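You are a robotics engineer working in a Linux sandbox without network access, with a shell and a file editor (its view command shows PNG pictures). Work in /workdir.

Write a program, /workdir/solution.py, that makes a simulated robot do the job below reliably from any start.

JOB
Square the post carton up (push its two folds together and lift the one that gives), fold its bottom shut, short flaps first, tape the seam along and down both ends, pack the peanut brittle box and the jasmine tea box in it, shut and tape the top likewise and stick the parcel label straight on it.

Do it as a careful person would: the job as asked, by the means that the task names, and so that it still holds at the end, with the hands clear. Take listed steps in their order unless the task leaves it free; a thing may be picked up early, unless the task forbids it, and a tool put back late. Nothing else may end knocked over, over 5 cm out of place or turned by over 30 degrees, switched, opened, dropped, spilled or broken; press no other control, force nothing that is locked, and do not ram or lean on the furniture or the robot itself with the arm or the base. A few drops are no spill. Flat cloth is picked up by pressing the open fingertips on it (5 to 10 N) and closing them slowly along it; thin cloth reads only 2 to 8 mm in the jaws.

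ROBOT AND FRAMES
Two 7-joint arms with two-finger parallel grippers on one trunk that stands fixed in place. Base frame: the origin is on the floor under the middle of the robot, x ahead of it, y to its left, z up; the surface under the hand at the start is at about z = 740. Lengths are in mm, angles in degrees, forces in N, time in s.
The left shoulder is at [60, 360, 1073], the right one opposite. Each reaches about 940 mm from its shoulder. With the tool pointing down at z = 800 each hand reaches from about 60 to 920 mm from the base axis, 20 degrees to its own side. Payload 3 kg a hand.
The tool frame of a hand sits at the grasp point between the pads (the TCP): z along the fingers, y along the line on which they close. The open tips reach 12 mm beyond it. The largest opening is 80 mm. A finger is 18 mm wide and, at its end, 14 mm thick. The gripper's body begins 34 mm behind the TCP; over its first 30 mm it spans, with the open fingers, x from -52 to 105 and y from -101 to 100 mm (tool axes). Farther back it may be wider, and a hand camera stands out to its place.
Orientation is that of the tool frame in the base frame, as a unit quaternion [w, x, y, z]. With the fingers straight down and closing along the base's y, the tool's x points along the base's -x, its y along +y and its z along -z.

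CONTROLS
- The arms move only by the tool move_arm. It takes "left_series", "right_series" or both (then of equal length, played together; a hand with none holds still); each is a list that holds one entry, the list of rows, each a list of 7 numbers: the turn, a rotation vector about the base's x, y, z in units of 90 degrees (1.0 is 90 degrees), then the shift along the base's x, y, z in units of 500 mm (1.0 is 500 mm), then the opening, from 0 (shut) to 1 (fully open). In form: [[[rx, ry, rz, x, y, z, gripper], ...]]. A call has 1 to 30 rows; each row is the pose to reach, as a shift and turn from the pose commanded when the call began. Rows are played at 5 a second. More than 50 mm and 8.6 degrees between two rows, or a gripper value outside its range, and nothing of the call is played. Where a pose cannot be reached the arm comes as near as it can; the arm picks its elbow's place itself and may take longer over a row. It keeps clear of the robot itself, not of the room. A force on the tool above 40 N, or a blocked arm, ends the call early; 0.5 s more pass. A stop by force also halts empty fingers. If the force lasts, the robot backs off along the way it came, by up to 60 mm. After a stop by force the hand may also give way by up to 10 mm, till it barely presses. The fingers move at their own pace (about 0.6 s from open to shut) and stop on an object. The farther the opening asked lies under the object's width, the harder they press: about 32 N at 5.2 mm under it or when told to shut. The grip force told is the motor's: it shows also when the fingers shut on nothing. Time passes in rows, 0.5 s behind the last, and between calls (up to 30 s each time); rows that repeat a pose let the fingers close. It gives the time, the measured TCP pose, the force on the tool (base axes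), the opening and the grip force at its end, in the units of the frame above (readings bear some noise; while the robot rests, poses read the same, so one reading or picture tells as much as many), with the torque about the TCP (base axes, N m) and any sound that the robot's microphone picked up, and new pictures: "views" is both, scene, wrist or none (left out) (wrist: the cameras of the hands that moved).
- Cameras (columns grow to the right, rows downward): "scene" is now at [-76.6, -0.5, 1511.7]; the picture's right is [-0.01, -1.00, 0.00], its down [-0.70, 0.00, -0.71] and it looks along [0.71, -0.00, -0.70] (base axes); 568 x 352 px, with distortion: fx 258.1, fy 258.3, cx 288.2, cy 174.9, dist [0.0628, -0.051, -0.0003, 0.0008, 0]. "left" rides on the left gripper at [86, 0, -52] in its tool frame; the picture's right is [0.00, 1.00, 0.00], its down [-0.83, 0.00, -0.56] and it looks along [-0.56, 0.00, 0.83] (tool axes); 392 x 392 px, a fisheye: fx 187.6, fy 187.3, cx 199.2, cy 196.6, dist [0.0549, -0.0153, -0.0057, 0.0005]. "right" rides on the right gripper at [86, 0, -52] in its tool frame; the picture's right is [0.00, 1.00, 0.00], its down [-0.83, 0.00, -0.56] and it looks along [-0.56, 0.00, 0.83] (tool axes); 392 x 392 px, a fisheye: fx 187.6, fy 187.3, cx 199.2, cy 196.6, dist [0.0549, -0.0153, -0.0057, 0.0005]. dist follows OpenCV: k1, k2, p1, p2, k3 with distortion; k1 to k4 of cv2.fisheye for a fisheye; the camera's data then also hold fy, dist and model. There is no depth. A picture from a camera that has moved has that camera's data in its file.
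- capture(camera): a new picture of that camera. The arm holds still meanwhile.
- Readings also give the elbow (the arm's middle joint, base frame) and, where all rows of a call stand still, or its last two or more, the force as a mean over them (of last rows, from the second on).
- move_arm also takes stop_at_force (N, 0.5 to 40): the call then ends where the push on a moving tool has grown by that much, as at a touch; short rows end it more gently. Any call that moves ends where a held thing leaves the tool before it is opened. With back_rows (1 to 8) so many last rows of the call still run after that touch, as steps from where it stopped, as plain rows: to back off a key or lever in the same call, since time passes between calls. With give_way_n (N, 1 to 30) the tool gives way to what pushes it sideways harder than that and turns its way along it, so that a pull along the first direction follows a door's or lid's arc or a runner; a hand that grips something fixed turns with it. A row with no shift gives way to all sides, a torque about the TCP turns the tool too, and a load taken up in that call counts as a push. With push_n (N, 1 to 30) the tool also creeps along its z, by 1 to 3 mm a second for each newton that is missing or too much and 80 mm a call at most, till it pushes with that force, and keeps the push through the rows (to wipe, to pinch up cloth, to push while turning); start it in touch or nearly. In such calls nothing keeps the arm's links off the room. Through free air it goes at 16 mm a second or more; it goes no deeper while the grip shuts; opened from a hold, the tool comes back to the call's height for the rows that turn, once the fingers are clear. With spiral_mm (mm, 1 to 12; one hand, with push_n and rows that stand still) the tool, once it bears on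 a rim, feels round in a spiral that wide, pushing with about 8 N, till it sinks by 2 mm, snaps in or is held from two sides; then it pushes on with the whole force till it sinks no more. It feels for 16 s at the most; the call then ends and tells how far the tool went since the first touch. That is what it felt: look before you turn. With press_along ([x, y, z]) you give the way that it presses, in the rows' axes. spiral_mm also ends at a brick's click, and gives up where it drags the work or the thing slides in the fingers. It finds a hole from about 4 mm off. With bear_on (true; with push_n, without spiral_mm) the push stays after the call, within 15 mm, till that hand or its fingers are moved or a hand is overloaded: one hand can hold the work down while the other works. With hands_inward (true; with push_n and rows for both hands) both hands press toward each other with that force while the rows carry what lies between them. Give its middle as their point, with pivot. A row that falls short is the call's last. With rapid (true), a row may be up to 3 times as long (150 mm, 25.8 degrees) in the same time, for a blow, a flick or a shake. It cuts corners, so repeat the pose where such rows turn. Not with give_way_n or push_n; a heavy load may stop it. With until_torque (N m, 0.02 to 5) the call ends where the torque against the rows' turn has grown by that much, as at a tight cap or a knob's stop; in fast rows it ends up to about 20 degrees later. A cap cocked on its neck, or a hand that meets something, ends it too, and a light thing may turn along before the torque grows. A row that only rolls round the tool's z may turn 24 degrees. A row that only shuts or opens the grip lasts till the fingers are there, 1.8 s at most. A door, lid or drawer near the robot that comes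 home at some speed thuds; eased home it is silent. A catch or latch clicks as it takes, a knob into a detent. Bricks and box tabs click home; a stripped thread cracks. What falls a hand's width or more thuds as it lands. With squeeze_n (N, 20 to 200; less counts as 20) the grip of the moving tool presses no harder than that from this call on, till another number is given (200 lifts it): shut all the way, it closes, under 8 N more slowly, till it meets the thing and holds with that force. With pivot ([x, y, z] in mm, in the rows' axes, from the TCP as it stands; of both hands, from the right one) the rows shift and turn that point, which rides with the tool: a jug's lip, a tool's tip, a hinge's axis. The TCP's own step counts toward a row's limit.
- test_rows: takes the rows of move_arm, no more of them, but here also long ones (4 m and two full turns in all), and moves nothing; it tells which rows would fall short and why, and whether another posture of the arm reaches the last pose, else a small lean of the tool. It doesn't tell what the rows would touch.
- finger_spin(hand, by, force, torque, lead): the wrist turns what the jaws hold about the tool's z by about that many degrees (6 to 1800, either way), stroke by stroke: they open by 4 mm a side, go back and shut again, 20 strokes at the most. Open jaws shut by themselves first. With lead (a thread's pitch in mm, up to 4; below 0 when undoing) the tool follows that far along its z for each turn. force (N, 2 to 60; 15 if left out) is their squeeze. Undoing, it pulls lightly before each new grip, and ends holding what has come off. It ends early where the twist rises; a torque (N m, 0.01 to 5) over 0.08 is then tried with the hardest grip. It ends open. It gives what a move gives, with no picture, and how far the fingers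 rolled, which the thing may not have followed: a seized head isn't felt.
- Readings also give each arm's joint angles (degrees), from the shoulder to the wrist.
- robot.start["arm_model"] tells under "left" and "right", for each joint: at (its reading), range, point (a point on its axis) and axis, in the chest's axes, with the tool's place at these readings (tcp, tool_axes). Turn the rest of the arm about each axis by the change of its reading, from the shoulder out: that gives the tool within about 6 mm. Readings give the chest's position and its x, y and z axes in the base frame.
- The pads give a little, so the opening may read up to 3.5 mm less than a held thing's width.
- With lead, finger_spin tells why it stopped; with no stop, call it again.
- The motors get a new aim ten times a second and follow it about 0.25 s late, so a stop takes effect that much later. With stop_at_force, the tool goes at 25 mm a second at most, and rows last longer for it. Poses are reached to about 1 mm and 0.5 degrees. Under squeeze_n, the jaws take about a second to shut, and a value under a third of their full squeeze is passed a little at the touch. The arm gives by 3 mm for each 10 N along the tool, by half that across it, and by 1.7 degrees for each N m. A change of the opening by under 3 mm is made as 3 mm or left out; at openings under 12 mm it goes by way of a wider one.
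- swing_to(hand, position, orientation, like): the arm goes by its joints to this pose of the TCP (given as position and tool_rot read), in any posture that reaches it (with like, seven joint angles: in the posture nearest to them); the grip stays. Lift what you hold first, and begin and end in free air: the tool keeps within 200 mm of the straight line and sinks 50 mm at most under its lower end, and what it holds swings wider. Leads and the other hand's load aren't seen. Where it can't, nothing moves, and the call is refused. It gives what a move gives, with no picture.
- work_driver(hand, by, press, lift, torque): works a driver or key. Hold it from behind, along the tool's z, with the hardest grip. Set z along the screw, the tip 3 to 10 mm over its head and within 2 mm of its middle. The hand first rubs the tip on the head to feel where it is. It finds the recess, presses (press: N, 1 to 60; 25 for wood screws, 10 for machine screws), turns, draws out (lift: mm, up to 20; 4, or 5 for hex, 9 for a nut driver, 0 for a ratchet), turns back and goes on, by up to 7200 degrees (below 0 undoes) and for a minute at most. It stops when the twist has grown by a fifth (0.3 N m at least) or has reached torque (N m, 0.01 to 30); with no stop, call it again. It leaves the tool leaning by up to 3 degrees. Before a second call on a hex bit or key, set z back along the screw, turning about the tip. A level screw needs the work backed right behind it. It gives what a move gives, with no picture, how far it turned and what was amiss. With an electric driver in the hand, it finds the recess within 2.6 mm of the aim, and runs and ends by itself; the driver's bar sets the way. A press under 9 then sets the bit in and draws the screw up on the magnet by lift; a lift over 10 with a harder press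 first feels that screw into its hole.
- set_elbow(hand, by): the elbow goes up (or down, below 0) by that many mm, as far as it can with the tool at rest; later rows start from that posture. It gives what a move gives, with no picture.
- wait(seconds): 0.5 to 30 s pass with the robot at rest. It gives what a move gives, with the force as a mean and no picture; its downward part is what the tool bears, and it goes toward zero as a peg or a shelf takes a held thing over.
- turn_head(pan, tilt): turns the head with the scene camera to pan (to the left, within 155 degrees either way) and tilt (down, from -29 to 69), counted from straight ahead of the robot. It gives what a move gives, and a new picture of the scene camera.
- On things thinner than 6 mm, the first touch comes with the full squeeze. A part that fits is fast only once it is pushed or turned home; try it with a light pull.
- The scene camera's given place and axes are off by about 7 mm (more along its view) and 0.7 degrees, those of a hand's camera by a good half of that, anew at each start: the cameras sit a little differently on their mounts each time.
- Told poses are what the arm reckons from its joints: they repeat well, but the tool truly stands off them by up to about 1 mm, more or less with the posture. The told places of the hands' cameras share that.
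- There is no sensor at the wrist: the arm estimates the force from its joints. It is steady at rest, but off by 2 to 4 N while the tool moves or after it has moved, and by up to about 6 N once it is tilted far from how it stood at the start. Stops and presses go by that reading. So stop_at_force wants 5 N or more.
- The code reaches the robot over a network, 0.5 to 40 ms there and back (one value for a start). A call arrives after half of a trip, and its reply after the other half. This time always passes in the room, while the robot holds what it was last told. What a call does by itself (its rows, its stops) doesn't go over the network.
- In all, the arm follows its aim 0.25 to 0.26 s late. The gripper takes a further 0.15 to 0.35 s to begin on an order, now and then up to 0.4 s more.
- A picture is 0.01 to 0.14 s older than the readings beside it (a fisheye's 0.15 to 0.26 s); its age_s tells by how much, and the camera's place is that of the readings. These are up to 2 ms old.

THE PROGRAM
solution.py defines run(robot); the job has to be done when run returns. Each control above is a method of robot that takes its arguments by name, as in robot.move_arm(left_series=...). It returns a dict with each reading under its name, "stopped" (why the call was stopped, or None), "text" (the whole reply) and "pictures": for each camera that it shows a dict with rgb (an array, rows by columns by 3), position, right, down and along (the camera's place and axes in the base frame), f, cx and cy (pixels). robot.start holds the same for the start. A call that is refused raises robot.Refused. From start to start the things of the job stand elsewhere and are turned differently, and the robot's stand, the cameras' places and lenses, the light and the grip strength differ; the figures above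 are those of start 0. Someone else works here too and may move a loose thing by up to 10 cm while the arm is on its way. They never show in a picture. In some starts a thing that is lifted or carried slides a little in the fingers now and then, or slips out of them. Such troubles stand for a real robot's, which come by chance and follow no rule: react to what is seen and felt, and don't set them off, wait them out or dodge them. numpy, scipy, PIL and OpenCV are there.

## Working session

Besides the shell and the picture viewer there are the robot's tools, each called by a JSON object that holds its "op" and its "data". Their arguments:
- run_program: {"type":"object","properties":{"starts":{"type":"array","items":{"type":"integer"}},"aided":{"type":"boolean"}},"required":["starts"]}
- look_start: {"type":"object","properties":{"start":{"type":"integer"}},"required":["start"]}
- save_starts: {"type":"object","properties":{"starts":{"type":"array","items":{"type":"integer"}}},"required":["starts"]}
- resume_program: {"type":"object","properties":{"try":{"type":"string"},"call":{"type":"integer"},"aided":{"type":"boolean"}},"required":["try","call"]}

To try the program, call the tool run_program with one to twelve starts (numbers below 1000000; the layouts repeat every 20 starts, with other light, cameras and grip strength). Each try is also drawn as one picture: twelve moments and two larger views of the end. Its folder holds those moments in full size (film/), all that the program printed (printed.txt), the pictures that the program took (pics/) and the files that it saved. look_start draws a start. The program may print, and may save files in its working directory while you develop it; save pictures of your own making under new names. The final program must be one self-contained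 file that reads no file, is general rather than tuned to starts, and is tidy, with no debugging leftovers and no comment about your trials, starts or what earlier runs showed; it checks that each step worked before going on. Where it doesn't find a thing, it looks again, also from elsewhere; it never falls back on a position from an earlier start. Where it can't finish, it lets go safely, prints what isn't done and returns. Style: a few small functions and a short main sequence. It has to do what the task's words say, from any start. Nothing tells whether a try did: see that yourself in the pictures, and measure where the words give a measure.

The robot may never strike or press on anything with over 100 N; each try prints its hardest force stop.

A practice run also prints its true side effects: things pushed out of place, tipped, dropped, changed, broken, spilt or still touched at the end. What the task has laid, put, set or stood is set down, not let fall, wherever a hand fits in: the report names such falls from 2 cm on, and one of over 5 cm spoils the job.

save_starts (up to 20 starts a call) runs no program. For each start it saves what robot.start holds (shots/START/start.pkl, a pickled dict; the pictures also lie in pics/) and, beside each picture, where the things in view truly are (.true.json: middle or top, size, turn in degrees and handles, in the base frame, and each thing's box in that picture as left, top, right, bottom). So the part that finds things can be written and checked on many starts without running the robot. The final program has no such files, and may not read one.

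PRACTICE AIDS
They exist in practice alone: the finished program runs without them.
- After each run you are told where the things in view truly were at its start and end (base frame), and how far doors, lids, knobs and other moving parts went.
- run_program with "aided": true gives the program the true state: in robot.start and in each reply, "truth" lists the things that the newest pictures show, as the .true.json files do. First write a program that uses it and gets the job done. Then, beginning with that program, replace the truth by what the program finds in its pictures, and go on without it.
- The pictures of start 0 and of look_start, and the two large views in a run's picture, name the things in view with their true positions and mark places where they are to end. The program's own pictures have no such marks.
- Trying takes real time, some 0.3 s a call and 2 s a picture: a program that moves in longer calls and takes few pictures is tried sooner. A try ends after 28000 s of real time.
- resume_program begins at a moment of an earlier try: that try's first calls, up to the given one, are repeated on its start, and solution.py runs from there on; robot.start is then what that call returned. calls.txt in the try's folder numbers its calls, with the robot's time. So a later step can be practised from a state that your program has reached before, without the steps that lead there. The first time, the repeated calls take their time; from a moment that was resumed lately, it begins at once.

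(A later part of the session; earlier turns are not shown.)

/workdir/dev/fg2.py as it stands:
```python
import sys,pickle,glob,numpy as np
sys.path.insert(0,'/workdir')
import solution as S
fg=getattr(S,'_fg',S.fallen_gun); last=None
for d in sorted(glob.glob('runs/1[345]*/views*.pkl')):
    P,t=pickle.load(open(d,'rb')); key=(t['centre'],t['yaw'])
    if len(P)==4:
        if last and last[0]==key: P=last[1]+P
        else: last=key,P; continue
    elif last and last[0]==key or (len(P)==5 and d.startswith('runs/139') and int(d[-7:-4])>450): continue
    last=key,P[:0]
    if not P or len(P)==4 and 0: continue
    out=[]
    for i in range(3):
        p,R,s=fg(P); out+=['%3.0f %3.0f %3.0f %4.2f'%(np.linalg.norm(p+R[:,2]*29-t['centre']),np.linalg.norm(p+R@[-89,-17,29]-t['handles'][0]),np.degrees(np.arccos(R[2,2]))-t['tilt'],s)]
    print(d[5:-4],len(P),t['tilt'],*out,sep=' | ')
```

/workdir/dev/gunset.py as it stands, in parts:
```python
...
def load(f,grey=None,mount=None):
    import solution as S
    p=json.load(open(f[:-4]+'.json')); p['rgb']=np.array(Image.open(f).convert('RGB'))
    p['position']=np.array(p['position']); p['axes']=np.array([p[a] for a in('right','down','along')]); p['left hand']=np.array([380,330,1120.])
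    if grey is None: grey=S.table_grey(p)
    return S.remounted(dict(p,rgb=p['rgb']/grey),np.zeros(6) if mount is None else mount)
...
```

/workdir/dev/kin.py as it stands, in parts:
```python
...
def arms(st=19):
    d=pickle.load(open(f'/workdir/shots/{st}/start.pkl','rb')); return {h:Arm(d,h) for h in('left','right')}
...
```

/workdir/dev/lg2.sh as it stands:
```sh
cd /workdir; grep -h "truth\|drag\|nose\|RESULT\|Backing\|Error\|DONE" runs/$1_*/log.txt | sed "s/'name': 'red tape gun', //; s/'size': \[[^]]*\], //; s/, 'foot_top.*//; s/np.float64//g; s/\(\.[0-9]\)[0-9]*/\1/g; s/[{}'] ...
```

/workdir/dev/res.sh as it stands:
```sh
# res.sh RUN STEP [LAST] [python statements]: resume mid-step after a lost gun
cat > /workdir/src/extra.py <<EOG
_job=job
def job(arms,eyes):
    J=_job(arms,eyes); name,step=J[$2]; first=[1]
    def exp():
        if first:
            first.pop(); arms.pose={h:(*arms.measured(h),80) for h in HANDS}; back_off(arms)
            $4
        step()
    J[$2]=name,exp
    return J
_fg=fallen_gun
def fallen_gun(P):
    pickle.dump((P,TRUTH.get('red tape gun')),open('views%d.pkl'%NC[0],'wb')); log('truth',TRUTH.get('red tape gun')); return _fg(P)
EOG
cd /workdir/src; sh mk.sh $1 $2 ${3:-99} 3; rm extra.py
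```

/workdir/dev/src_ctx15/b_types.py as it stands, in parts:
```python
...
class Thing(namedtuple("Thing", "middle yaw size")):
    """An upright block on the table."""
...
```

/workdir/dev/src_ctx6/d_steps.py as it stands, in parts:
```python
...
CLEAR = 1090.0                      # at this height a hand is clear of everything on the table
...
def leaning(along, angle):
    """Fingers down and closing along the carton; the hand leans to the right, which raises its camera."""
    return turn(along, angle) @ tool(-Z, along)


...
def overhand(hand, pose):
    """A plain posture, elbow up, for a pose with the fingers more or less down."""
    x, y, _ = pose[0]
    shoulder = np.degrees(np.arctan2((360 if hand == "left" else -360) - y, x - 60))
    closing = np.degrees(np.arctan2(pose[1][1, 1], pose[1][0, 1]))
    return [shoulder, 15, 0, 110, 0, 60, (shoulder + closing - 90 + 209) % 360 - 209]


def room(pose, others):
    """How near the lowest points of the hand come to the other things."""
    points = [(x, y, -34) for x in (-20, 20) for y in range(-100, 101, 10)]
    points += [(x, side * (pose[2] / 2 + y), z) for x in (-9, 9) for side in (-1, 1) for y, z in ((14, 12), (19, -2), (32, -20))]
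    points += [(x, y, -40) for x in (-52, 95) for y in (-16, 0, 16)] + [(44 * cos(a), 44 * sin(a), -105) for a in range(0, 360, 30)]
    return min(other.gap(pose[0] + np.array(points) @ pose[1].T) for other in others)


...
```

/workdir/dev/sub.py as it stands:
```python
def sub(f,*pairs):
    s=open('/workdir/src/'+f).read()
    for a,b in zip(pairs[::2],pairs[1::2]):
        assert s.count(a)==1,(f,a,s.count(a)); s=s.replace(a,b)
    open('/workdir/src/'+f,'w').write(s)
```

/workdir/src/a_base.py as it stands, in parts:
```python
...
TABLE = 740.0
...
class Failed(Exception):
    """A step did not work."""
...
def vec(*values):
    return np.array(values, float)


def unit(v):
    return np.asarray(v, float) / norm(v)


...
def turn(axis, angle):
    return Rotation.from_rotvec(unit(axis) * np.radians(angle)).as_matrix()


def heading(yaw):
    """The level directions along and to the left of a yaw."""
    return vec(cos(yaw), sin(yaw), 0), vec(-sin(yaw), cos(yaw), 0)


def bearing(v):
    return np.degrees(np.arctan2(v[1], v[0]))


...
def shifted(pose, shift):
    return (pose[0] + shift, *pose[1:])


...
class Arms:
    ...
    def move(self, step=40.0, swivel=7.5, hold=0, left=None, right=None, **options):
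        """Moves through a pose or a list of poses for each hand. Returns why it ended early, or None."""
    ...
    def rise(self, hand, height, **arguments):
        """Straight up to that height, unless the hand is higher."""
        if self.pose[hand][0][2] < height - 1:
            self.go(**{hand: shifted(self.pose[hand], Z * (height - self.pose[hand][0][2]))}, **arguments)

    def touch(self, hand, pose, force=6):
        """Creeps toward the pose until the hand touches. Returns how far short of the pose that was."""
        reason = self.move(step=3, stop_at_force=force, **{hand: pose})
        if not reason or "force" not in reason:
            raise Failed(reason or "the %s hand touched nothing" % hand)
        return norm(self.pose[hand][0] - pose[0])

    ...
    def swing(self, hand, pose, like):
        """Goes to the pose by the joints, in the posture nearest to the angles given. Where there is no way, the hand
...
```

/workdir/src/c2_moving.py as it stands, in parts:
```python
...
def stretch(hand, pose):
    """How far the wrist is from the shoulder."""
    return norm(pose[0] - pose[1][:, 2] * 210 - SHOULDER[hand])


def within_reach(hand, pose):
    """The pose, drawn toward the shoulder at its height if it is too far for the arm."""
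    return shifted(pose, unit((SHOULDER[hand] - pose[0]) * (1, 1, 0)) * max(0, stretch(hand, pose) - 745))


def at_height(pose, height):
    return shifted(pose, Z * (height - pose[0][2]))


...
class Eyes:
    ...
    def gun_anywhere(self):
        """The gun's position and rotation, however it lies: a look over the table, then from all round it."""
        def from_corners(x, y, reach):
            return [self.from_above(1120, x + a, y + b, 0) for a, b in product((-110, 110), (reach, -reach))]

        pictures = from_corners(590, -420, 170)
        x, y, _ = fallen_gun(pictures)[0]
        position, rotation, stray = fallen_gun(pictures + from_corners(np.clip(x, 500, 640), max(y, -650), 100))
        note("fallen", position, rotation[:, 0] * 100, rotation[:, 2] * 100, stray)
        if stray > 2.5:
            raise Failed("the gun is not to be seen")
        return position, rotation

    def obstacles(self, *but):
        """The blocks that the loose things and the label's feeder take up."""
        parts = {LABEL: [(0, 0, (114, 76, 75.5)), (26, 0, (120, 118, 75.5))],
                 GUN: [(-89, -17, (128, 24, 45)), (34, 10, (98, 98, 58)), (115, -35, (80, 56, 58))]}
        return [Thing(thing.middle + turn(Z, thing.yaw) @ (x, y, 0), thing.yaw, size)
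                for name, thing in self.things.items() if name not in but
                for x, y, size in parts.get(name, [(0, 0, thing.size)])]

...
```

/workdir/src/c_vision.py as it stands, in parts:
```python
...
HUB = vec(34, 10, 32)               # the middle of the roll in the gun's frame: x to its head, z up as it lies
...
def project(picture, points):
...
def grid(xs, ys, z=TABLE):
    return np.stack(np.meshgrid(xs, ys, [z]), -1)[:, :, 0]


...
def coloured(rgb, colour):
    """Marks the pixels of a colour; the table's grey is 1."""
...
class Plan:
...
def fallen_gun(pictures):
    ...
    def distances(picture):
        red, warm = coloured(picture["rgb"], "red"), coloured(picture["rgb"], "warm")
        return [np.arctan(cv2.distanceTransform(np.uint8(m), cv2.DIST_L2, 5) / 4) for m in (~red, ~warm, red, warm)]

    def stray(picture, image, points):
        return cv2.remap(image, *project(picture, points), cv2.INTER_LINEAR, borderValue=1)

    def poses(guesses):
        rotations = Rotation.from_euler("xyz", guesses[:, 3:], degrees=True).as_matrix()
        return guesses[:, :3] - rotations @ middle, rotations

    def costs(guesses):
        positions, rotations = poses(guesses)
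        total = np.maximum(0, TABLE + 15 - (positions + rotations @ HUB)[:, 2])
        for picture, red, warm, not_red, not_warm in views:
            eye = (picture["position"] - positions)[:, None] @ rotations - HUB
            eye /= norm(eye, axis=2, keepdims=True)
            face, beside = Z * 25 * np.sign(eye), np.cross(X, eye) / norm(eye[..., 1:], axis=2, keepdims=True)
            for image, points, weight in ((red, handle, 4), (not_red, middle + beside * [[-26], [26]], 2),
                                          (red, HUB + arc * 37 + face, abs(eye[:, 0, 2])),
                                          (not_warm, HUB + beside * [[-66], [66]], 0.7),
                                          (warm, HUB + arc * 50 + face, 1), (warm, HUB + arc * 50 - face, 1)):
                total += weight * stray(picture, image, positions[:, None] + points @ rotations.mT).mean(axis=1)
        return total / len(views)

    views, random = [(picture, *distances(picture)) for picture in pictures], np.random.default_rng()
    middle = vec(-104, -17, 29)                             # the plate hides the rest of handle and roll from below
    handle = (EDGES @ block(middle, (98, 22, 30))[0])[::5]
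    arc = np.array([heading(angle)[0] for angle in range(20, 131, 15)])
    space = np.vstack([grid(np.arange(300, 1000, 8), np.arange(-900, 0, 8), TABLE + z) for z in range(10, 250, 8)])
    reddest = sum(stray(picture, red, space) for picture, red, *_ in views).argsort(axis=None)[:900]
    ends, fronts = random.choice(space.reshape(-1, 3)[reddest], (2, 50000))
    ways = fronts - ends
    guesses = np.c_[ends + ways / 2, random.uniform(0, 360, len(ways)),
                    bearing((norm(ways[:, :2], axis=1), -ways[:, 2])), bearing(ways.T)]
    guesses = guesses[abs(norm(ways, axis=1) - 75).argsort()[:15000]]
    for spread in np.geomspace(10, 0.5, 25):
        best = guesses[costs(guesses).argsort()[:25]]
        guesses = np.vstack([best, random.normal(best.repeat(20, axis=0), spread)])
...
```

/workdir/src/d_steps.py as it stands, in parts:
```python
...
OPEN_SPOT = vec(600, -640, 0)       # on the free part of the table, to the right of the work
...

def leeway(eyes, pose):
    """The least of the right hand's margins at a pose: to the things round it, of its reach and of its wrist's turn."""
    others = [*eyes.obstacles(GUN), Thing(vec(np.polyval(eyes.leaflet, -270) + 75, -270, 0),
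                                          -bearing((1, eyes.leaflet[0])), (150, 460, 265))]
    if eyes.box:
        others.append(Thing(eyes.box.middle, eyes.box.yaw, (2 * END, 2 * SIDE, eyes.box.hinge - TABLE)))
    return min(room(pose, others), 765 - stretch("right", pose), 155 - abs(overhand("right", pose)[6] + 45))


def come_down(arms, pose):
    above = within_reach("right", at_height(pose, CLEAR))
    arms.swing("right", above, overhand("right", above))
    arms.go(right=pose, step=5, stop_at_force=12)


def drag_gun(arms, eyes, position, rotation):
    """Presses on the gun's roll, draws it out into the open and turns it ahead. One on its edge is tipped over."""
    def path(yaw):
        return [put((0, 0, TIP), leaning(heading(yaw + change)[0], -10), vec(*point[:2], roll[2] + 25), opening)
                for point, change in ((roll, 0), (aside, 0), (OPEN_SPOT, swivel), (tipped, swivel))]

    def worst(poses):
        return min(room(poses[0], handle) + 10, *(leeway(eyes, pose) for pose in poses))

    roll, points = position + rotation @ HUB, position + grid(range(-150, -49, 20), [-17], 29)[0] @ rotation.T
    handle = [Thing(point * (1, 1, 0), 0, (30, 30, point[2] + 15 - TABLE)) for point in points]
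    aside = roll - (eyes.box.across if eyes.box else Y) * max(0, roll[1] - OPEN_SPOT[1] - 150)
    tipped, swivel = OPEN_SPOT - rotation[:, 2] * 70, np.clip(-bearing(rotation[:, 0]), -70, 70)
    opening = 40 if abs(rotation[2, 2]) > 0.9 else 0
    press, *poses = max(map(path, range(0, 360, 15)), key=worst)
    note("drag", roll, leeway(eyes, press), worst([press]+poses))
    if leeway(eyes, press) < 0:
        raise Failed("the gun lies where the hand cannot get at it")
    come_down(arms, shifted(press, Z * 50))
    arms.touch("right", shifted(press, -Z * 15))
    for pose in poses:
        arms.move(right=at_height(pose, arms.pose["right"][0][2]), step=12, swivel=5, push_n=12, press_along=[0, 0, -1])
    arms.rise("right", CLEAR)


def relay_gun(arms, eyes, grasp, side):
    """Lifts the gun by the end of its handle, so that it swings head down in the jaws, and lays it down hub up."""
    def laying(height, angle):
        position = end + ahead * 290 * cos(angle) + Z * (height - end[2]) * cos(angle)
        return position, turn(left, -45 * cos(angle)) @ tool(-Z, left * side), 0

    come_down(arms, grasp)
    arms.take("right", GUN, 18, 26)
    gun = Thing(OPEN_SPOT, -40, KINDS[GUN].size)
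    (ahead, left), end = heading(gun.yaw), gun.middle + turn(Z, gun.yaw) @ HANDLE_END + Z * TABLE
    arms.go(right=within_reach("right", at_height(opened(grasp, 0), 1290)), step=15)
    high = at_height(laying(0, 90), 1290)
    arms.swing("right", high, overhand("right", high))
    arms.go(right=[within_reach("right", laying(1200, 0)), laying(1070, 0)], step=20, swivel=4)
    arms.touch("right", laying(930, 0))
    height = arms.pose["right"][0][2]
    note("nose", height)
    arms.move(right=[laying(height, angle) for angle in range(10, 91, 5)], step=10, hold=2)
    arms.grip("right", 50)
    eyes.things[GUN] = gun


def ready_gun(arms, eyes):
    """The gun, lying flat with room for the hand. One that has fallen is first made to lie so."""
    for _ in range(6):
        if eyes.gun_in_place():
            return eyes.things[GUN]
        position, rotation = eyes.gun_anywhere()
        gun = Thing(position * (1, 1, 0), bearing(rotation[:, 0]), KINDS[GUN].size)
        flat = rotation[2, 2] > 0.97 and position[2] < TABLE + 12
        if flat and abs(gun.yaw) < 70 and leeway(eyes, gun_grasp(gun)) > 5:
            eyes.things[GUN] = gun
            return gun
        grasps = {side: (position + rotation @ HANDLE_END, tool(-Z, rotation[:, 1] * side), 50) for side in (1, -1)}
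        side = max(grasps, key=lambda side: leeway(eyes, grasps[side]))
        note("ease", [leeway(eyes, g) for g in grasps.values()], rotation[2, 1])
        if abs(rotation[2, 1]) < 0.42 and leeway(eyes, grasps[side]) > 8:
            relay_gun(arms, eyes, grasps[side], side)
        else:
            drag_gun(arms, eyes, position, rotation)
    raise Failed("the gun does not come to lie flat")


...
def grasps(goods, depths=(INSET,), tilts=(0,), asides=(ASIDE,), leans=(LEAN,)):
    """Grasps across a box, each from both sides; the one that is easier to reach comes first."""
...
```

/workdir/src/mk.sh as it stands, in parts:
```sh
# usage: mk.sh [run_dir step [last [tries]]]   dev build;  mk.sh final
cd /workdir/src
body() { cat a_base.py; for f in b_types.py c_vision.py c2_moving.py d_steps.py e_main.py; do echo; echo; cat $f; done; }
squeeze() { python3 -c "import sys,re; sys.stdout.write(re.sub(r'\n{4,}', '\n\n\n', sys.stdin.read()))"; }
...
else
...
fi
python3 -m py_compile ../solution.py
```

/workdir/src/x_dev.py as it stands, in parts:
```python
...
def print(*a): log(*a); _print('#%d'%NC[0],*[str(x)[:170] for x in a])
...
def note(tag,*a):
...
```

View /tmp/m.png

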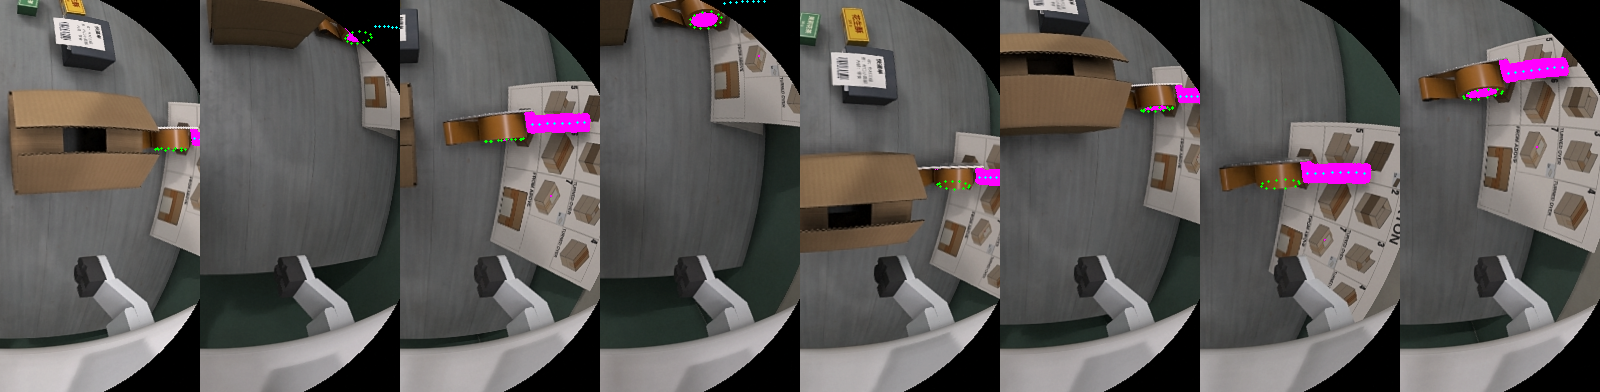

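```bash
cd /workdir; cp -r src dev/src_ctx17; cd dev; cat > /tmp/e1.py <<'E'
from sub import sub
sub('c_vision.py',
'''        red, warm = coloured(picture["rgb"], "red"), coloured(picture["rgb"], "warm")
        return [np.arctan(cv2.distanceTransform(np.uint8(m), cv2.DIST_L2, 5) / 4) for m in (~red, ~warm, red, warm)]

    def stray(picture, image, points):
        return cv2.remap(image, *project(picture, points), cv2.INTER_LINEAR, borderValue=1)
''',
'''        red, warm = coloured(picture["rgb"], "red"), coloured(picture["rgb"], "warm")
        seen = np.float32(cv2.blur(picture["rgb"], (5, 5)).sum(axis=2) > 0.2)
        return [np.dstack([np.arctan(cv2.distanceTransform(np.uint8(mask), cv2.DIST_L2, 5) / 4) * seen, seen])
                for mask in (~red, ~warm, red, warm)]

    def stray(picture, image, points):
        return cv2.remap(image, *project(picture, points), cv2.INTER_LINEAR)

    def mean(strays):                   # over the views that show a point
        total = sum(strays) + 0.5
        return total[..., 0] / total[..., 1]
''',
'''        positions, rotations = poses(guesses)
        total = np.maximum(0, TABLE + 15 - (positions + rotations @ HUB)[:, 2])
        for picture, red, warm, not_red, not_warm in views:
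            eye = (picture["position"] - positions)[:, None] @ rotations - HUB
            eye /= norm(eye, axis=2, keepdims=True)
            face, beside = Z * 25 * np.sign(eye), np.cross(X, eye) / norm(eye[..., 1:], axis=2, keepdims=True)
            for image, points, weight in ((red, handle, 4), (not_red, middle + beside * [[-26], [26]], 2),
                                          (red, HUB + arc * 37 + face, abs(eye[:, 0, 2])),
                                          (not_warm, HUB + beside * [[-66], [66]], 0.7),
                                          (warm, HUB + arc * 50 + face, 1), (warm, HUB + arc * 50 - face, 1)):
                total += weight * stray(picture, image, positions[:, None] + points @ rotations.mT).mean(axis=1)
        return total / len(views)
''',
'''        def strays(picture, red, warm, not_red, not_warm):
            eye = (picture["position"] - positions)[:, None] @ rotations - HUB
            eye /= norm(eye, axis=2, keepdims=True)
            face, beside = Z * 25 * np.sign(eye), np.cross(X, eye) / norm(eye[..., 1:], axis=2, keepdims=True)
            parts = np.array([stray(picture, image, positions[:, None] + points @ rotations.mT).mean(axis=1)
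                              for image, points in ((red, HUB + arc * 37 + face), (red, handle),
                                                    (not_red, middle + beside * [[-26], [26]]),
                                                    (not_warm, HUB + beside * [[-66], [66]]),
                                                    (warm, HUB + arc * 50 + face), (warm, HUB + arc * 50 - face))])
            parts[0, :, 0] *= abs(eye[:, 0, 2])             # the hub does not show edge on
            return parts

        positions, rotations = poses(guesses)
        sunk = np.maximum(0, TABLE + 15 - (positions + rotations @ HUB)[:, 2])
        return sunk + vec(1, 4, 2, 0.7, 1, 1) @ mean(strays(*view) for view in views)
''',
'np.arange(300, 1000, 8), np.arange(-900, 0, 8)','np.arange(300, 1080, 8), np.arange(-900, 0, 8)',
'reddest = sum(stray(','reddest = mean(stray(')
sub('c2_moving.py','np.clip(x, 500, 640)','np.clip(x, 500, 700)')
E
cd /workdir; python3 dev/fg2.py > /tmp/old.txt 2>&1; cd dev; PYTHONPATH=. python3 /tmp/e1.py; cd ../src; sh mk.sh; cd ..; python3 dev/fg2.py > /tmp/new.txt 2>&1; paste -d'\n' /tmp/old.txt /tmp/new.txt | cut -c1-120
```

```text
134_start239/views | 5 | 0 |   7   9   3 0.40 |   6   9   3 0.40 |   6   9   2 0.40
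134_start239/views | 5 | 0 |   6   9   2 1.24 |   7   9   3 1.24 |   7  10   2 1.24
135_start249/views | 5 | 33 |  11  10   1 0.22 |  10   9   1 0.22 |  10   9   1 0.21
135_start249/views | 5 | 33 |  11  10   1 1.08 |  10   9   1 1.08 |  11  10   1 1.08
136_start239/views404 | 5 | 90 |  17  10 -10 0.55 |  16   9 -11 0.55 |  16  10  -9 0.55
136_start239/views404 | 5 | 90 |  17  10 -10 1.38 |  16  10  -9 1.38 |  16  10 -10 1.38
137_start239/views430 | 5 | 176 |   4   9  -4 0.46 |   4   9  -4 0.46 |   4   9  -3 0.46
137_start239/views430 | 5 | 176 |   4   9  -3 1.30 |   4   9  -3 1.30 |   4   9  -3 1.30
138_start239/views404 | 5 | 90 |  16  10 -11 0.53 |  16  10 -10 0.53 |  16  10 -11 0.53
138_start239/views404 | 5 | 90 |  16  10 -10 1.37 |  16  11  -9 1.37 |  15  10 -10 1.37
138_start239/views430 | 5 | 176 |   4   8  -3 0.41 |   4   7  -3 0.41 |   4   8  -3 0.41
138_start239/views430 | 5 | 176 |   4   8  -3 1.26 |   4   8  -3 1.26 |   4   8  -3 1.26
139_start249/views389 | 5 | 90 |   8   7  -6 0.38 |   7   6  -6 0.37 |   7   7  -6 0.38
139_start249/views389 | 5 | 90 |   7   7  -6 1.22 |   8   7  -6 1.22 |   8   7  -6 1.22
139_start249/views415 | 5 | 176 |   4   8  -1 0.67 |   5   8  -1 0.67 |   4   8  -1 0.67
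139_start249/views415 | 5 | 176 |   4   7  -2 1.49 |   4   8  -2 1.49 |   4   7  -1 1.49
139_start249/views439 | 5 | 176 |   6   8  -3 0.57 |   6   8  -3 0.57 |   6   8  -3 0.57
139_start249/views439 | 5 | 176 |   6   8  -3 1.40 |   6   8  -3 1.40 |   6   8  -3 1.40
140_start249/views389 | 5 | 90 |  14  17  -1 0.41 |  14  17  -1 0.41 |  14  17  -1 0.41
140_start249/views389 | 5 | 90 |  14  17  -1 1.25 |  14  16  -1 1.26 |  14  17  -1 1.25
140_start249/views464 | 5 | 90 |  16  19  -2 0.41 |  16  19  -2 0.41 |  15  18  -2 0.41
140_start249/views464 | 5 | 90 |  16  19  -2 1.25 |  15  18  -2 1.25 |  16  19  -2 1.25
140_start249/views591 | 5 | 90 |  15  18  -1 0.38 |  15  18  -1 0.38 |  15  18  -1 0.38
140_start249/views591 | 5 | 90 |  15  18  -1 1.23 |  15  18  -2 1.23 |  15  18  -1 1.23
141_start249/views384 | 5 | 0 |   9   9   4 0.76 |   8   9   5 0.76 |   9   9   5 0.76
141_start249/views384 | 5 | 0 |   8   9   5 1.58 |   9   9   4 1.58 |   8   9   5 1.57
142_start239/views1023 | 5 | 90 |  68 140  43 2.74 |  69 141  43 2.74 |  69 140  42 2.74
142_start239/views1023 | 5 | 90 |  26  24  10 1.56 |  26  24  11 1.56 |  26  24  11 1.56
142_start239/views480 | 5 | 0 |   5   9   4 0.68 |   5   9   4 0.68 |   5   8   3 0.68
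142_start239/views480 | 5 | 0 |   5   9   3 1.50 |   5   8   3 1.50 |   5   9   3 1.50
142_start239/views530 | 5 | 0 |   4   7   5 0.71 |   5   8   4 0.71 |   5   8   4 0.71
142_start239/views530 | 5 | 0 |   5   8   5 1.52 |   4   8   5 1.52 |   4   8   5 1.52
142_start239/views557 | 5 | 0 |   4   6   4 0.37 |   4   6   4 0.37 |   5   6   4 0.37
142_start239/views557 | 5 | 0 |   5   6   4 1.22 |   5   6   4 1.22 |   5   6   4 1.22
142_start239/views615 | 5 | 34 |   8   9   1 0.11 |   8   8   1 0.11 |   8   9   1 0.11
142_start239/views615 | 5 | 34 |   8   9   0 0.99 |   9   9   0 0.99 |   8   9   1 0.98
142_start239/views641 | 5 | 31 |   8   9  -1 0.10 |   9   9  -0 0.10 |   8   9  -1 0.10
142_start239/views641 | 5 | 31 |   8   9  -1 0.98 |   8   9  -1 0.98 |   9   9  -1 0.98
142_start239/views667 | 5 | 30 |   7   9   1 0.12 |   8   9   1 0.12 |   7   9   0 0.12
142_start239/views667 | 5 | 30 |   7   9   1 0.99 |   7   9   1 0.99 |   7   9   0 0.99
142_start239/views693 | 5 | 0 |   6   8  11 0.51 |   6   8  10 0.51 |   5   8  11 0.51
142_start239/views693 | 5 | 0 |   6   8  11 1.34 |   6   8  11 1.34 |   6   9  10 1.34
142_start239/views719 | 5 | 0 |   7   8   6 0.24 |   8   9   6 0.24 |   7   8   6 0.24
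142_start239/views719 | 5 | 0 |   8   9   5 1.10 |   8   9   5 1.10 |   7   8   6 1.10
142_start239/views794 | 5 | 176 |   4   9  -3 0.52 |   5   9  -4 0.52 |   5   9  -3 0.52
142_start239/views794 | 5 | 176 |   4   9  -4 1.35 |   5   9  -4 1.35 |   5   9  -3 1.35
142_start239/views820 | 5 | 176 |   3   4 -13 0.48 |   3   4 -12 0.48 |   4   4 -13 0.48
142_start239/views820 | 5 | 176 |   3   4 -13 1.32 |   3   4 -12 1.32 |   3   4 -11 1.32
142_start239/views846 | 5 | 176 |   4   6 -12 0.49 |   4   7 -12 0.49 |   4   6 -10 0.49
142_start239/views846 | 5 | 176 |   4   6 -13 1.32 |   4   6 -12 1.32 |   4   6 -11 1.32
142_start239/views872 | 5 | 176 |   4   5 -12 0.47 |   4   6 -13 0.47 |   5   6 -14 0.47
142_start239/views872 | 5 | 176 |   4   6 -13 1.31 |   5   7 -13 1.31 |   4   6 -13 1.31
142_start239/views896 | 5 | 176 |   2   5 -11 0.48 |   3   5 -12 0.48 |   3   5 -11 0.48
142_start239/views896 | 5 | 176 |   2   4 -10 1.32 |   2   4 -11 1.32 |   3   5 -11 1.32
142_start239/views922 | 5 | 175 |   2   5  -7 0.51 |   2   5  -7 0.51 |   2   5  -7 0.51
142_start239/views922 | 5 | 175 |   3   5  -7 1.35 |   2   5  -6 1.35 |   2   5  -7 1.35
142_start239/views948 | 5 | 175 |   3   4  -8 0.50 |   3   4  -9 0.50 |   4   4  -9 0.50
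142_start239/views948 | 5 | 175 |   4   4  -8 1.34 |   3   4  -9 1.34 |   3   4  -9 1.34
143_start239/views491 | 8 | 90 |   8   9   0 0.47 |   7   8   0 0.47 |   7   8  -0 0.47
143_start239/views491 | 8 | 90 |   8   8   0 1.01 |   6   8   0 1.01 |   7   8  -0 1.01
143_start239/views526 | 8 | 176 |   3   8  -2 0.51 |   3   8  -2 0.51 |   3   8  -1 0.51
143_start239/views526 | 8 | 176 |   4   8  -1 1.05 |   4   7  -2 1.05 |   4   8  -2 1.05
143_start239/views579 | 8 | 176 |   3   8  -1 0.36 |   3   8  -1 0.36 |   3   8  -1 0.36
143_start239/views579 | 8 | 176 |   3   8  -2 0.91 |   3   8  -1 0.91 |   3   8  -1 0.91
144_start239/views491 | 8 | 90 |   8   4 -20 0.71 |   8   5 -20 0.71 |   8   4 -20 0.71
144_start239/views491 | 8 | 90 |   9   4 -21 1.23 |   9   3 -20 1.23 |   8   4 -20 1.23
144_start239/views515 | 4 | 90 |   9   4 -20 0.63 |  10   4 -20 0.63 |  10   4 -20 0.63
144_start239/views515 | 4 | 90 |   9   4 -21 1.63 |   9   3 -21 1.63 |   9   4 -20 1.63
144_start239/views525 | 4 | 90 |   7   4 -20 0.77 |   7   4 -20 0.77 |   7   5 -20 0.77
144_start239/views525 | 4 | 90 |   7   5 -20 1.76 |   7   5 -20 1.76 |   6   5 -20 1.76
145_start239/views764 | 8 | 90 |  31   9  -6 0.57 |  32   9  -6 0.57 |  31   8  -6 0.57
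145_start239/views764 | 8 | 90 |  30   8  -6 1.11 |  31   9  -6 1.11 |   7  15  -4 1.07
```

```bash
cd /workdir; tail -5 /tmp/new.txt | cut -c1-150; cat > dev/fg3.py <<'E'
import sys,pickle,glob,numpy as np,time
sys.path.insert(0,'/workdir')
import solution as S
fg=getattr(S,'_fg',S.fallen_gun)
for pat in sys.argv[1:]:
  for d in sorted(glob.glob('runs/%s/views*.pkl'%pat),key=lambda d:(d.split('/')[1],int(d.split('views')[1][:-4]))):
    P,t=pickle.load(open(d,'rb')); out=[]
    for i in range(2):
        t0=time.time(); p,R,s=fg(P); out+=['%3.0f %3.0f %3.0f %4.2f'%(np.linalg.norm(p+R[:,2]*29-t['centre']),np.linalg.norm(p+R@[-89,-17,29]-t['handles'][0]),np.degrees(np.arccos(R[2,2]))-t['tilt'],s)]
    print(d[5:-4],len(P),t['tilt'],*out,'%.1fs'%(time.time()-t0),sep=' | ')
E
python3 dev/fg3.py '148_*'; python3 dev/fg3.py '146_*' | awk -F'|' '{k=$2+0; if ($4+0>14 || $5+0>14 || k==4 && n++<6) print}'
```

```text
143_start239/views579 | 8 | 176 |   3   8  -2 0.91 |   3   8  -1 0.91 |   3   8  -1 0.91
144_start239/views491 | 8 | 90 |   9   4 -21 1.23 |   9   3 -20 1.23 |   8   4 -20 1.23
144_start239/views515 | 4 | 90 |   9   4 -21 1.63 |   9   3 -21 1.63 |   9   4 -20 1.63
144_start239/views525 | 4 | 90 |   7   5 -20 1.76 |   7   5 -20 1.76 |   6   5 -20 1.76
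145_start239/views764 | 8 | 90 |  30   8  -6 1.11 |  31   9  -6 1.11 |   7  15  -4 1.07
148_start266/views149 | 4 | 90 |   9  77  -0 2.03 |   8  76   0 2.03 | 0.9s
148_start266/views158 | 8 | 90 |  31  27   1 1.18 |  36  29   0 1.18 | 1.7s
146_start239/views481 | 4 | 90 |  27   2 -16 1.54 |  28   2 -16 1.54 | 0.9s
146_start239/views515 | 4 | 90 |   4   7  -1 1.45 |   3   6  -3 1.45 | 0.9s
146_start239/views550 | 4 | 90 |   2   7  -5 1.53 |   2   7  -5 1.53 | 0.9s
146_start239/views585 | 4 | 90 |   9  13  -5 1.55 |  10  13  -4 1.55 | 1.0s
146_start239/views620 | 4 | 90 |   6   7   1 2.56 |   6   7   2 2.56 | 1.0s
146_start239/views657 | 4 | 90 |  15  16   2 1.13 |  15  17   2 1.13 | 0.9s
146_start239/views692 | 4 | 0 |   4   6   7 1.17 |   3   5   6 1.17 | 0.9s
146_start239/views759 | 4 | 176 |   3   8  -2 1.46 |   3   8  -3 1.46 | 0.9s
146_start239/views1283 | 4 | 0 |  74  77 122 2.72 |   7   5 108 2.31 | 0.8s
146_start239/views1393 | 4 | 90 |   9  10   2 1.63 |  18  12 -15 1.63 | 0.8s
```

```bash
cd /workdir/dev; cat > /tmp/e2.py <<'E'
import re
s=open('../src/d_steps.py').read()
a=s.index('def leeway('); b=s.index('def relay_gun(')
s=s[:a]+'''def leeway(eyes, pose):
    """The least of the right hand's margins at a pose: to the things round it, of its reach and of its wrist's turn."""
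    foot, yaw = vec(np.polyval(eyes.leaflet, -270), -270, 0), -bearing((1, eyes.leaflet[0]))
    others = [Thing(foot + X * (back + 75), yaw, (150, 460, 50 + 2 * back)) for back in range(0, 126, 25)]  # it leans
    if eyes.box:
        others.append(Thing(eyes.box.middle, eyes.box.yaw, (2 * END, 2 * SIDE, eyes.box.hinge - TABLE)))
    return min(room(pose, others + eyes.obstacles(GUN)), 765 - stretch("right", pose),
               155 - abs(overhand("right", pose)[6] + 45))


def come_down(arms, pose):
    above = within_reach("right", at_height(pose, CLEAR))
    arms.swing("right", above, overhand("right", above))
    arms.go(right=pose, step=5, stop_at_force=12)


def fingertip_path(eyes, position, rotation, routes, opening):
    """The poses that lead the fingertips along a route by the fallen gun. A route lists points, each with a turn of the
    hand. The first route that leaves leeway is taken, and the hand leans no more than it has to."""
    def margin(poses):
        return min(20, room(poses[0], handle) + 10, leeway(eyes, poses[0]), *(leeway(eyes, p) + 10 for p in poses[1:]))

    handle = [Thing(point * (1, 1, 0), 0, (30, 30, point[2] + 15 - TABLE))
              for point in position + grid(range(-150, -49, 20), [-17], 29)[0] @ rotation.T]
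    path = max(([put((0, 0, TIP), leaning(heading(yaw + swivel)[0], lean), point, opening) for point, swivel in route]
                for lean, route, yaw in product((-10, 20, 40, 55), routes, range(0, 360, 15))), key=margin)
    note("drag path", path[0][0], path[-1][0], path[0][1][:, 2] * 100, bearing(path[0][1][:, 1]), bearing(path[-1][1][:, 1]), margin(path))
    if leeway(eyes, path[0]) < 0:
        raise Failed("the gun lies where the hand cannot get at it")
    return path


def topple_gun(arms, eyes, position, rotation):
    """Pushes a gun that stands on its edge over by the top of its roll; if there is room, so that its hub is up."""
    top, hub_side = position + rotation @ HUB + Z * 25, unit(rotation[:, 2] * (1, 1, 0))
    routes = [[(top + hub_side * side * way, 0) for way in (65, -45, -100)] for side in (1, -1)]
    start, end, _ = fingertip_path(eyes, position, rotation, routes, 0)
    come_down(arms, shifted(start, Z * 60))
    arms.move(right=[start, end], step=8, hold=2)
    arms.go(right=within_reach("right", at_height(arms.pose["right"], CLEAR)))


def drag_gun(arms, eyes, position, rotation):
    """Presses on the gun's roll, draws it out into the open and turns it ahead."""
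    roll, goal = position + rotation @ HUB + Z * 25, OPEN_SPOT + Z * (position + rotation @ HUB + Z * 25)
    aside = roll - (eyes.box.across if eyes.box else Y) * max(0, roll[1] - goal[1] - 150)
    routes = [[(roll, 0), (aside, 0), ((aside + goal) / 2, swivel / 2), (goal, swivel)]
              for swivel in (np.clip(-bearing(rotation[:, 0]), -70, 70), 0)]
    press, *poses = fingertip_path(eyes, position, rotation, routes, 40 if abs(rotation[2, 2]) > 0.9 else 0)
    come_down(arms, shifted(press, Z * 50))
    arms.touch("right", shifted(press, -Z * 15))
    for pose in poses:
        arms.move(right=at_height(pose, arms.pose["right"][0][2]), step=12, swivel=5, push_n=12, press_along=[0, 0, -1])
    arms.rise("right", CLEAR)


'''+s[b:]
s=s.replace('''            relay_gun(arms, eyes, grasps[side], side)
        else:
''','''            relay_gun(arms, eyes, grasps[side], side)
        elif abs(rotation[2, 2]) < 0.4:
            topple_gun(arms, eyes, position, rotation)
        else:
''')
s=s.replace('''    roll, goal = position + rotation @ HUB + Z * 25, OPEN_SPOT + Z * (position + rotation @ HUB + Z * 25)
''','''    roll = position + rotation @ HUB + Z * 25
    goal = OPEN_SPOT + Z * roll[2]
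''')
open('../src/d_steps.py','w').write(s)
E
python3 /tmp/e2.py; cd ..;  sh dev/res.sh 147_start266 5 5 "eyes.box=Carton(vec(597,-237,0),3.7,BOTTOM_UP,90,(45,45,90,90))"
```

```text
#115 STEP 5 shut and tape the bottom
```

{"op": "resume_program", "data": {"try": "147_start266", "call": 194, "aided": true}}

```text
start 266: the program ran to its end; ended at 1427 s after 607 calls; force stops 0; side effects: none; picture: runs/149_start266/film.png
truly, at the start (base frame, mm): post carton middle [653.0, -251.0, 742.0], turned -78.0 degrees; peanut brittle box middle [489.0, -53.0, 758.0], turned -86.0 degrees; post carton inside top [609.0, -260.0, 818.0], turned -78.0 degrees; jasmine tea box middle [535.0, 158.0, 760.0], turned -99.0 degrees; parcel label middle [639.0, 20.0, 815.0], turned -89.0 degrees; post carton front bottom flap middle [566.0, -269.0, 742.0], turned to 0.0 degrees (shut 90.0, open 0.0); post carton left bottom flap middle [563.0, -234.0, 748.0], turned to 0.0 degrees (shut 90.0, open 0.0); post carton back bottom flap middle [597.0, -416.0, 751.0], turned to 0.0 degrees (shut 90.0, open 0.0); label feeder middle [665.0, 21.0, 777.0], turned -89.0 degrees; post carton left wall middle [646.0, -217.0, 748.0], turned to 2.0 degrees (shut 90.0, open 0.0); post carton back wall middle [684.0, -398.0, 751.0], turned to 178.0 degrees (shut 90.0, open 0.0); post carton left top flap middle [729.0, -199.0, 748.0], turned to 0.0 degrees (shut 90.0, open 0.0); post carton front top flap middle [740.0, -233.0, 742.0], turned to 0.0 degrees (shut 90.0, open 0.0); post carton back top flap middle [771.0, -380.0, 751.0], turned to 0.0 degrees (shut 90.0, open 0.0); red tape gun middle [701.0, -674.0, 769.0], turned 29.0 degrees
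truly, at the end (base frame, mm): post carton middle [646.0, -292.0, 866.0], turned 9.0 degrees; peanut brittle box middle [651.0, 174.0, 758.0], turned -85.0 degrees; jasmine tea box middle [535.0, 158.0, 760.0], turned -99.0 degrees; parcel label middle [639.0, 20.0, 815.0], turned -89.0 degrees; post carton left bottom flap middle [563.0, -228.0, 915.0], turned to 88.0 degrees (shut 90.0, open 0.0); post carton front bottom flap middle [641.0, -262.0, 940.0], turned to 52.7 degrees (shut 90.0, open 0.0); post carton left wall middle [525.0, -233.0, 866.0], turned to 88.8 degrees (shut 90.0, open 0.0)
truly, parts that move: post carton front bottom flap turns from 90 (shut) to 0 (open) degrees: 0 at the start, 0 to 90.3 on the way, 52.7 at the end; post carton left bottom flap turns from 90 (shut) to 0 (open) degrees: 0 at the start, 0 to 90 on the way, 88 at the end; post carton back bottom flap turns from 90 (shut) to 0 (open) degrees: 0 at the start, 0 to 90.3 on the way, 52 at the end; post carton left wall turns from 90 (shut) to 0 (open) degrees: 2 at the start, 2 to 89.9 on the way, 88.8 at the end; post carton back wall turns from 90 (shut) to 0 (open) degrees: 178 at the start, 90.1 to 178 on the way, 91.2 at the end; post carton left top flap turns from 90 (shut) to 0 (open) degrees: 0 at the start, 0 to 0 on the way, 0 at the end; post carton front top flap turns from 90 (shut) to 0 (open) degrees: 0 at the start, 0 to 6.4 on the way, 1.1 at the end; post carton back top flap turns from 90 (shut) to 0 (open) degrees: 0 at the start, -1.4 to 1.2 on the way, 0.2 at the end
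#320 Backing off: the gun does not come to lie flat
#520 Backing off: the gun does not come to lie flat
#720 Backing off: the gun does not come to lie flat
#722 NOT DONE shut and tape the bottom
```

```bash
cd /workdir; sh dev/lg2.sh 149; grep "fallen\|taped" runs/149*/log.txt | cut -c1-120; grep "stopped\|short" runs/149*/joints.txt | cut -c1-240
```

```text
#140 truth centre: [908, -247, 823], yaw: 170, tilt: 90
#149 drag path [ 867.  -302.9  830.8] [ 887.6 -139.2  830.8] [ 62.1 -16.6 -76.6] -105 -105 20
#173 truth centre: [908, -247, 823], yaw: 170, tilt: 90
#182 drag path [ 866.5 -302.2  829.5] [ 887.4 -138.5  829.5] [ 62.1 -16.6 -76.6] -105 -105 20
#206 truth centre: [908, -247, 823], yaw: 170, tilt: 90
#215 drag path [ 869.2 -303.3  829.6] [ 887.3 -139.3  829.6] [ 62.1 -16.6 -76.6] -105 -105 20
#239 truth centre: [908, -247, 823], yaw: 170, tilt: 90
#248 drag path [ 866.4 -302.1  829.7] [ 886.2 -138.3  829.7] [ 62.1 -16.6 -76.6] -105 -105 20
#272 truth centre: [908, -247, 823], yaw: 170, tilt: 90
#281 drag path [ 865.  -303.3  833.3] [ 887.5 -139.9  833.3] [ 62.1 -16.6 -76.6] -105 -105 20
#305 truth centre: [908, -247, 823], yaw: 170, tilt: 90
#314 drag path [ 865.4 -302.6  831. ] [ 888.4 -139.2  831. ] [ 62.1 -16.6 -76.6] -105 -105 20
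#320 Backing off: the gun does not come to lie flat
#340 truth centre: [908, -247, 823], yaw: 170, tilt: 90
#349 drag path [ 865.4 -302.6  831. ] [ 886.6 -139.   831. ] [ 62.1 -16.6 -76.6] -105 -105 20
#373 truth centre: [908, -247, 823], yaw: 170, tilt: 90
#382 drag path [ 866.6 -302.7  831.3] [ 887.1 -138.9  831.3] [ 62.1 -16.6 -76.6] -105 -105 20
#406 truth centre: [908, -247, 823], yaw: 170, tilt: 90
#415 drag path [ 868.1 -303.   831.1] [ 887.4 -139.1  831.1] [ 62.1 -16.6 -76.6] -105 -105 20
#439 truth centre: [908, -247, 823], yaw: 170, tilt: 90
#448 drag path [ 871.4 -303.4  829.3] [ 889.3 -139.3  829.3] [ 62.1 -16.6 -76.6] -105 -105 20
#472 truth centre: [908, -247, 823], yaw: 170, tilt: 90
#481 drag path [ 866.6 -302.8  830.9] [ 888.8 -139.3  830.9] [ 62.1 -16.6 -76.6] -105 -105 20
#505 truth centre: [908, -247, 823], yaw: 170, tilt: 90
#514 drag path [ 869.5 -302.9  828.9] [ 888.  -138.9  828.9] [ 62.1 -16.6 -76.6] -105 -105 20
#520 Backing off: the gun does not come to lie flat
#540 truth centre: [908, -247, 823], yaw: 170, tilt: 90
#549 drag path [ 865.3 -302.7  831.2] [ 887.  -139.2  831.2] [ 62.1 -16.6 -76.6] -105 -105 20
#573 truth centre: [908, -247, 823], yaw: 170, tilt: 90
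#582 drag path [ 867.7 -302.2  827.2] [ 888.3 -138.5  827.2] [ 62.1 -16.6 -76.6] -105 -105 20
#606 truth centre: [908, -247, 823], yaw: 170, tilt: 90
#615 drag path [ 865.8 -301.5  827.9] [ 885.4 -137.6  827.9] [ 62.1 -16.6 -76.6] -105 -105 20
#639 truth centre: [908, -247, 823], yaw: 170, tilt: 90
#648 drag path [ 862.1 -301.8  827. ] [ 885.8 -138.5  827. ] [ 62.1 -16.6 -76.6] -105 -105 20
#672 truth centre: [908, -247, 823], yaw: 170, tilt: 90
#681 drag path [ 866.9 -301.3  826.8] [ 886.3 -137.5  826.8] [ 62.1 -16.6 -76.6] -105 -105 20
#705 truth centre: [908, -247, 823], yaw: 170, tilt: 90
#714 drag path [ 860.2 -302.3  836.4] [ 884.3 -139.1  836.4] [ 62.1 -16.6 -76.6] -105 -105 20
#720 Backing off: the gun does not come to lie flat
#722 NOT DONE shut and tape the bottom
#149 fallen [ 907.6 -213.4  827. ] [-79.5  14.2 -58.9] [-12.5 -99.   -7. ] 1.0597206227481366
#182 fallen [ 907. -213.  826.] [-78.9  14.8 -59.7] [-12.6 -98.9  -7.8] 1.058915863186121
#215 fallen [ 907.9 -213.6  826.5] [-78.5  13.7 -60.4] [-10.9 -99.1  -8.2] 1.0607190355658531
#248 fallen [ 906.7 -212.8  826.1] [-79.8  14.5 -58.5] [-11.9 -98.9  -8.2] 1.0616149924695493
#281 fallen [ 907.6 -213.9  828.4] [-81.2  14.4 -56.6] [-13.6 -98.9  -5.6] 1.0631533399224282
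#314 fallen [ 907.4 -213.3  826.9] [-79.4  14.8 -59. ] [-13.9 -98.8  -6.1] 1.0501772597432137
#349 fallen [ 906.7 -213.2  826.9] [-80.   14.5 -58.2] [-12.8 -98.9  -7. ] 1.0541754424571992
#382 fallen [ 907.4 -213.2  827.4] [-80.   14.4 -58.3] [-12.4 -99.   -7.5] 1.0571489989757539
#415 fallen [ 908.2 -213.5  827.3] [-80.1  14.  -58.2] [-11.6 -99.   -7.8] 1.0477749466896058
#448 fallen [ 910.  -213.8  826.3] [-78.6  13.8 -60.3] [-10.8 -99.   -8.6] 1.0538398899137973
#481 fallen [ 908.2 -213.4  826.8] [-79.5  14.4 -59. ] [-13.4 -98.9  -6.1] 1.069289779663086
#514 fallen [ 908.3 -213.2  825.8] [-78.2  13.7 -60.7] [-11.2 -99.1  -7.9] 1.0533593736588955
#549 fallen [ 906.9 -213.2  826.9] [-80.   14.2 -58.3] [-13.1 -98.9  -6.1] 1.0620408453047276
#582 fallen [ 907.4 -212.8  824.2] [-77.7  14.6 -61.3] [-12.4 -98.9  -7.7] 1.0602589681744576
#615 fallen [ 905.6 -212.3  824.7] [-79.   14.7 -59.5] [-11.8 -98.9  -8.7] 1.073375476896763
#648 fallen [ 904.3 -212.6  823. ] [-78.8  14.9 -59.8] [-14.3 -98.8  -5.7] 1.0689166508615018
#681 fallen [ 906.4 -212.3  823.9] [-78.6  15.  -59.9] [-11.7 -98.9  -9.3] 1.066366570442915
#714 fallen [ 904.9 -213.   830.1] [-83.5  14.7 -53.1] [-14.6 -98.8  -4.4] 1.0523372352123261
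154 move_arm L [1, -43, 2, 150, 2, 73, 3] [379, 330, 1120] F[0, -1, 0] w79.5 R [8, 48, -8, 84, -40, 9, -121] [870, -302, 891] F[-1, 4, 1] w0.0 stopped in row 4 (right hand): the arm was blocked (forearm  
187 move_arm L [1, -43, 2, 150, 2, 73, 3] [380, 330, 1120] F[0, 0, 1] w79.5 R [9, 48, -9, 85, -41, 9, -120] [870, -300, 891] F[0, 3, 1] w0.0 stopped in row 3 (right hand): the arm was blocked (forearm  
220 move_arm L [1, -43, 2, 150, 2, 73, 3] [379, 330, 1120] F[-1, -2, 2] w79.5 R [9, 49, -9, 84, -38, 9, -123] [872, -302, 892] F[0, 2, 1] w0.0 stopped in row 3 (right hand): the arm was blocked (forearm  
253 move_arm L [1, -43, 2, 150, 2, 73, 3] [379, 330, 1120] F[0, -1, 1] w79.5 R [9, 48, -9, 85, -40, 9, -121] [870, -302, 892] F[-1, 3, 2] w0.0 stopped in row 3 (right hand): the arm was blocked (forearm  
286 move_arm L [1, -43, 2, 150, 2, 73, 3] [379, 330, 1119] F[0, -1, 1] w79.5 R [9, 48, -9, 85, -40, 9, -121] [868, -302, 889] F[0, 2, 3] w0.0 stopped in row 4 (right hand): the arm was blocked (forearm  
319 move_arm L [1, -43, 2, 150, 2, 73, 3] [379, 330, 1119] F[0, 0, 1] w79.5 R [8, 48, -8, 85, -40, 9, -121] [868, -304, 891] F[-1, 2, 2] w0.0 stopped in row 3 (right hand): the arm was blocked (forearm  
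354 move_arm L [1, -43, 2, 150, 2, 73, 3] [380, 329, 1119] F[0, 0, 2] w79.5 R [9, 47, -8, 85, -38, 10, -123] [869, -302, 903] F[-1, 3, 2] w0.0 stopped in row 4 (right hand): the arm was blocked (forearm  
387 move_arm L [1, -43, 2, 150, 2, 73, 3] [380, 330, 1120] F[-1, -2, 0] w79.5 R [8, 47, -8, 85, -39, 10, -122] [870, -303, 904] F[-1, 3, 2] w0.0 stopped in row 4 (right hand): the arm was blocked (forearm  
420 move_arm L [1, -43, 2, 150, 2, 73, 3] [379, 330, 1120] F[0, -2, 0] w79.5 R [8, 49, -8, 84, -39, 10, -122] [872, -303, 892] F[-1, 3, 2] w0.0 stopped in row 3 (right hand): the arm was blocked (forearm  
453 move_arm L [1, -43, 2, 150, 2, 73, 3] [379, 330, 1119] F[0, 0, 0] w79.5 R [9, 49, -8, 83, -38, 10, -123] [875, -302, 893] F[-1, 2, 2] w0.0 stopped in row 3 (right hand): the arm was blocked (forearm  
486 move_arm L [1, -43, 2, 150, 2, 73, 3] [380, 329, 1119] F[0, 0, 0] w79.5 R [9, 47, -8, 85, -38, 10, -124] [870, -304, 904] F[0, 3, 2] w0.0 stopped in row 3 (right hand): the arm was blocked (forearm  
519 move_arm L [1, -43, 2, 150, 2, 73, 3] [380, 330, 1119] F[1, 0, 0] w79.5 R [9, 49, -8, 84, -39, 10, -122] [873, -303, 891] F[-2, 3, 3] w0.0 stopped in row 3 (right hand): the arm was blocked (forearm  
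554 move_arm L [1, -43, 2, 150, 2, 73, 3] [379, 330, 1119] F[1, 0, 0] w79.5 R [9, 48, -9, 85, -40, 9, -121] [869, -302, 891] F[-2, 2, 2] w0.0 stopped in row 3 (right hand): the arm was blocked (forearm  
587 move_arm L [1, -43, 2, 150, 2, 73, 3] [379, 329, 1119] F[0, 0, 0] w79.5 R [9, 49, -9, 84, -38, 10, -122] [871, -301, 892] F[-1, 3, 2] w0.0 stopped in row 3 (right hand): the arm was blocked (forearm  
620 move_arm L [1, -43, 2, 150, 2, 73, 3] [379, 329, 1119] F[-1, -1, 1] w79.5 R [9, 48, -9, 85, -39, 9, -122] [869, -301, 891] F[-1, 3, 2] w0.0 stopped in row 3 (right hand): the arm was blocked (forearm  
653 move_arm L [1, -43, 2, 150, 2, 73, 3] [380, 329, 1119] F[1, 0, 0] w79.5 R [9, 48, -9, 86, -41, 9, -120] [866, -302, 890] F[-1, 2, 3] w0.0 stopped in row 3 (right hand): the arm was blocked (forearm  
686 move_arm L [1, -43, 2, 150, 2, 73, 3] [380, 329, 1119] F[0, -1, -1] w79.5 R [8, 47, -8, 85, -40, 10, -121] [870, -303, 904] F[0, 3, 2] w0.0 stopped in row 3 (right hand): the arm was blocked (forearm  
719 move_arm L [1, -43, 2, 150, 2, 73, 3] [379, 330, 1119] F[0, 0, 0] w79.5 R [10, 48, -10, 86, -40, 8, -120] [864, -303, 891] F[0, 3, 3] w0.0 stopped in row 4 (right hand): the arm was blocked (forearm  
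```

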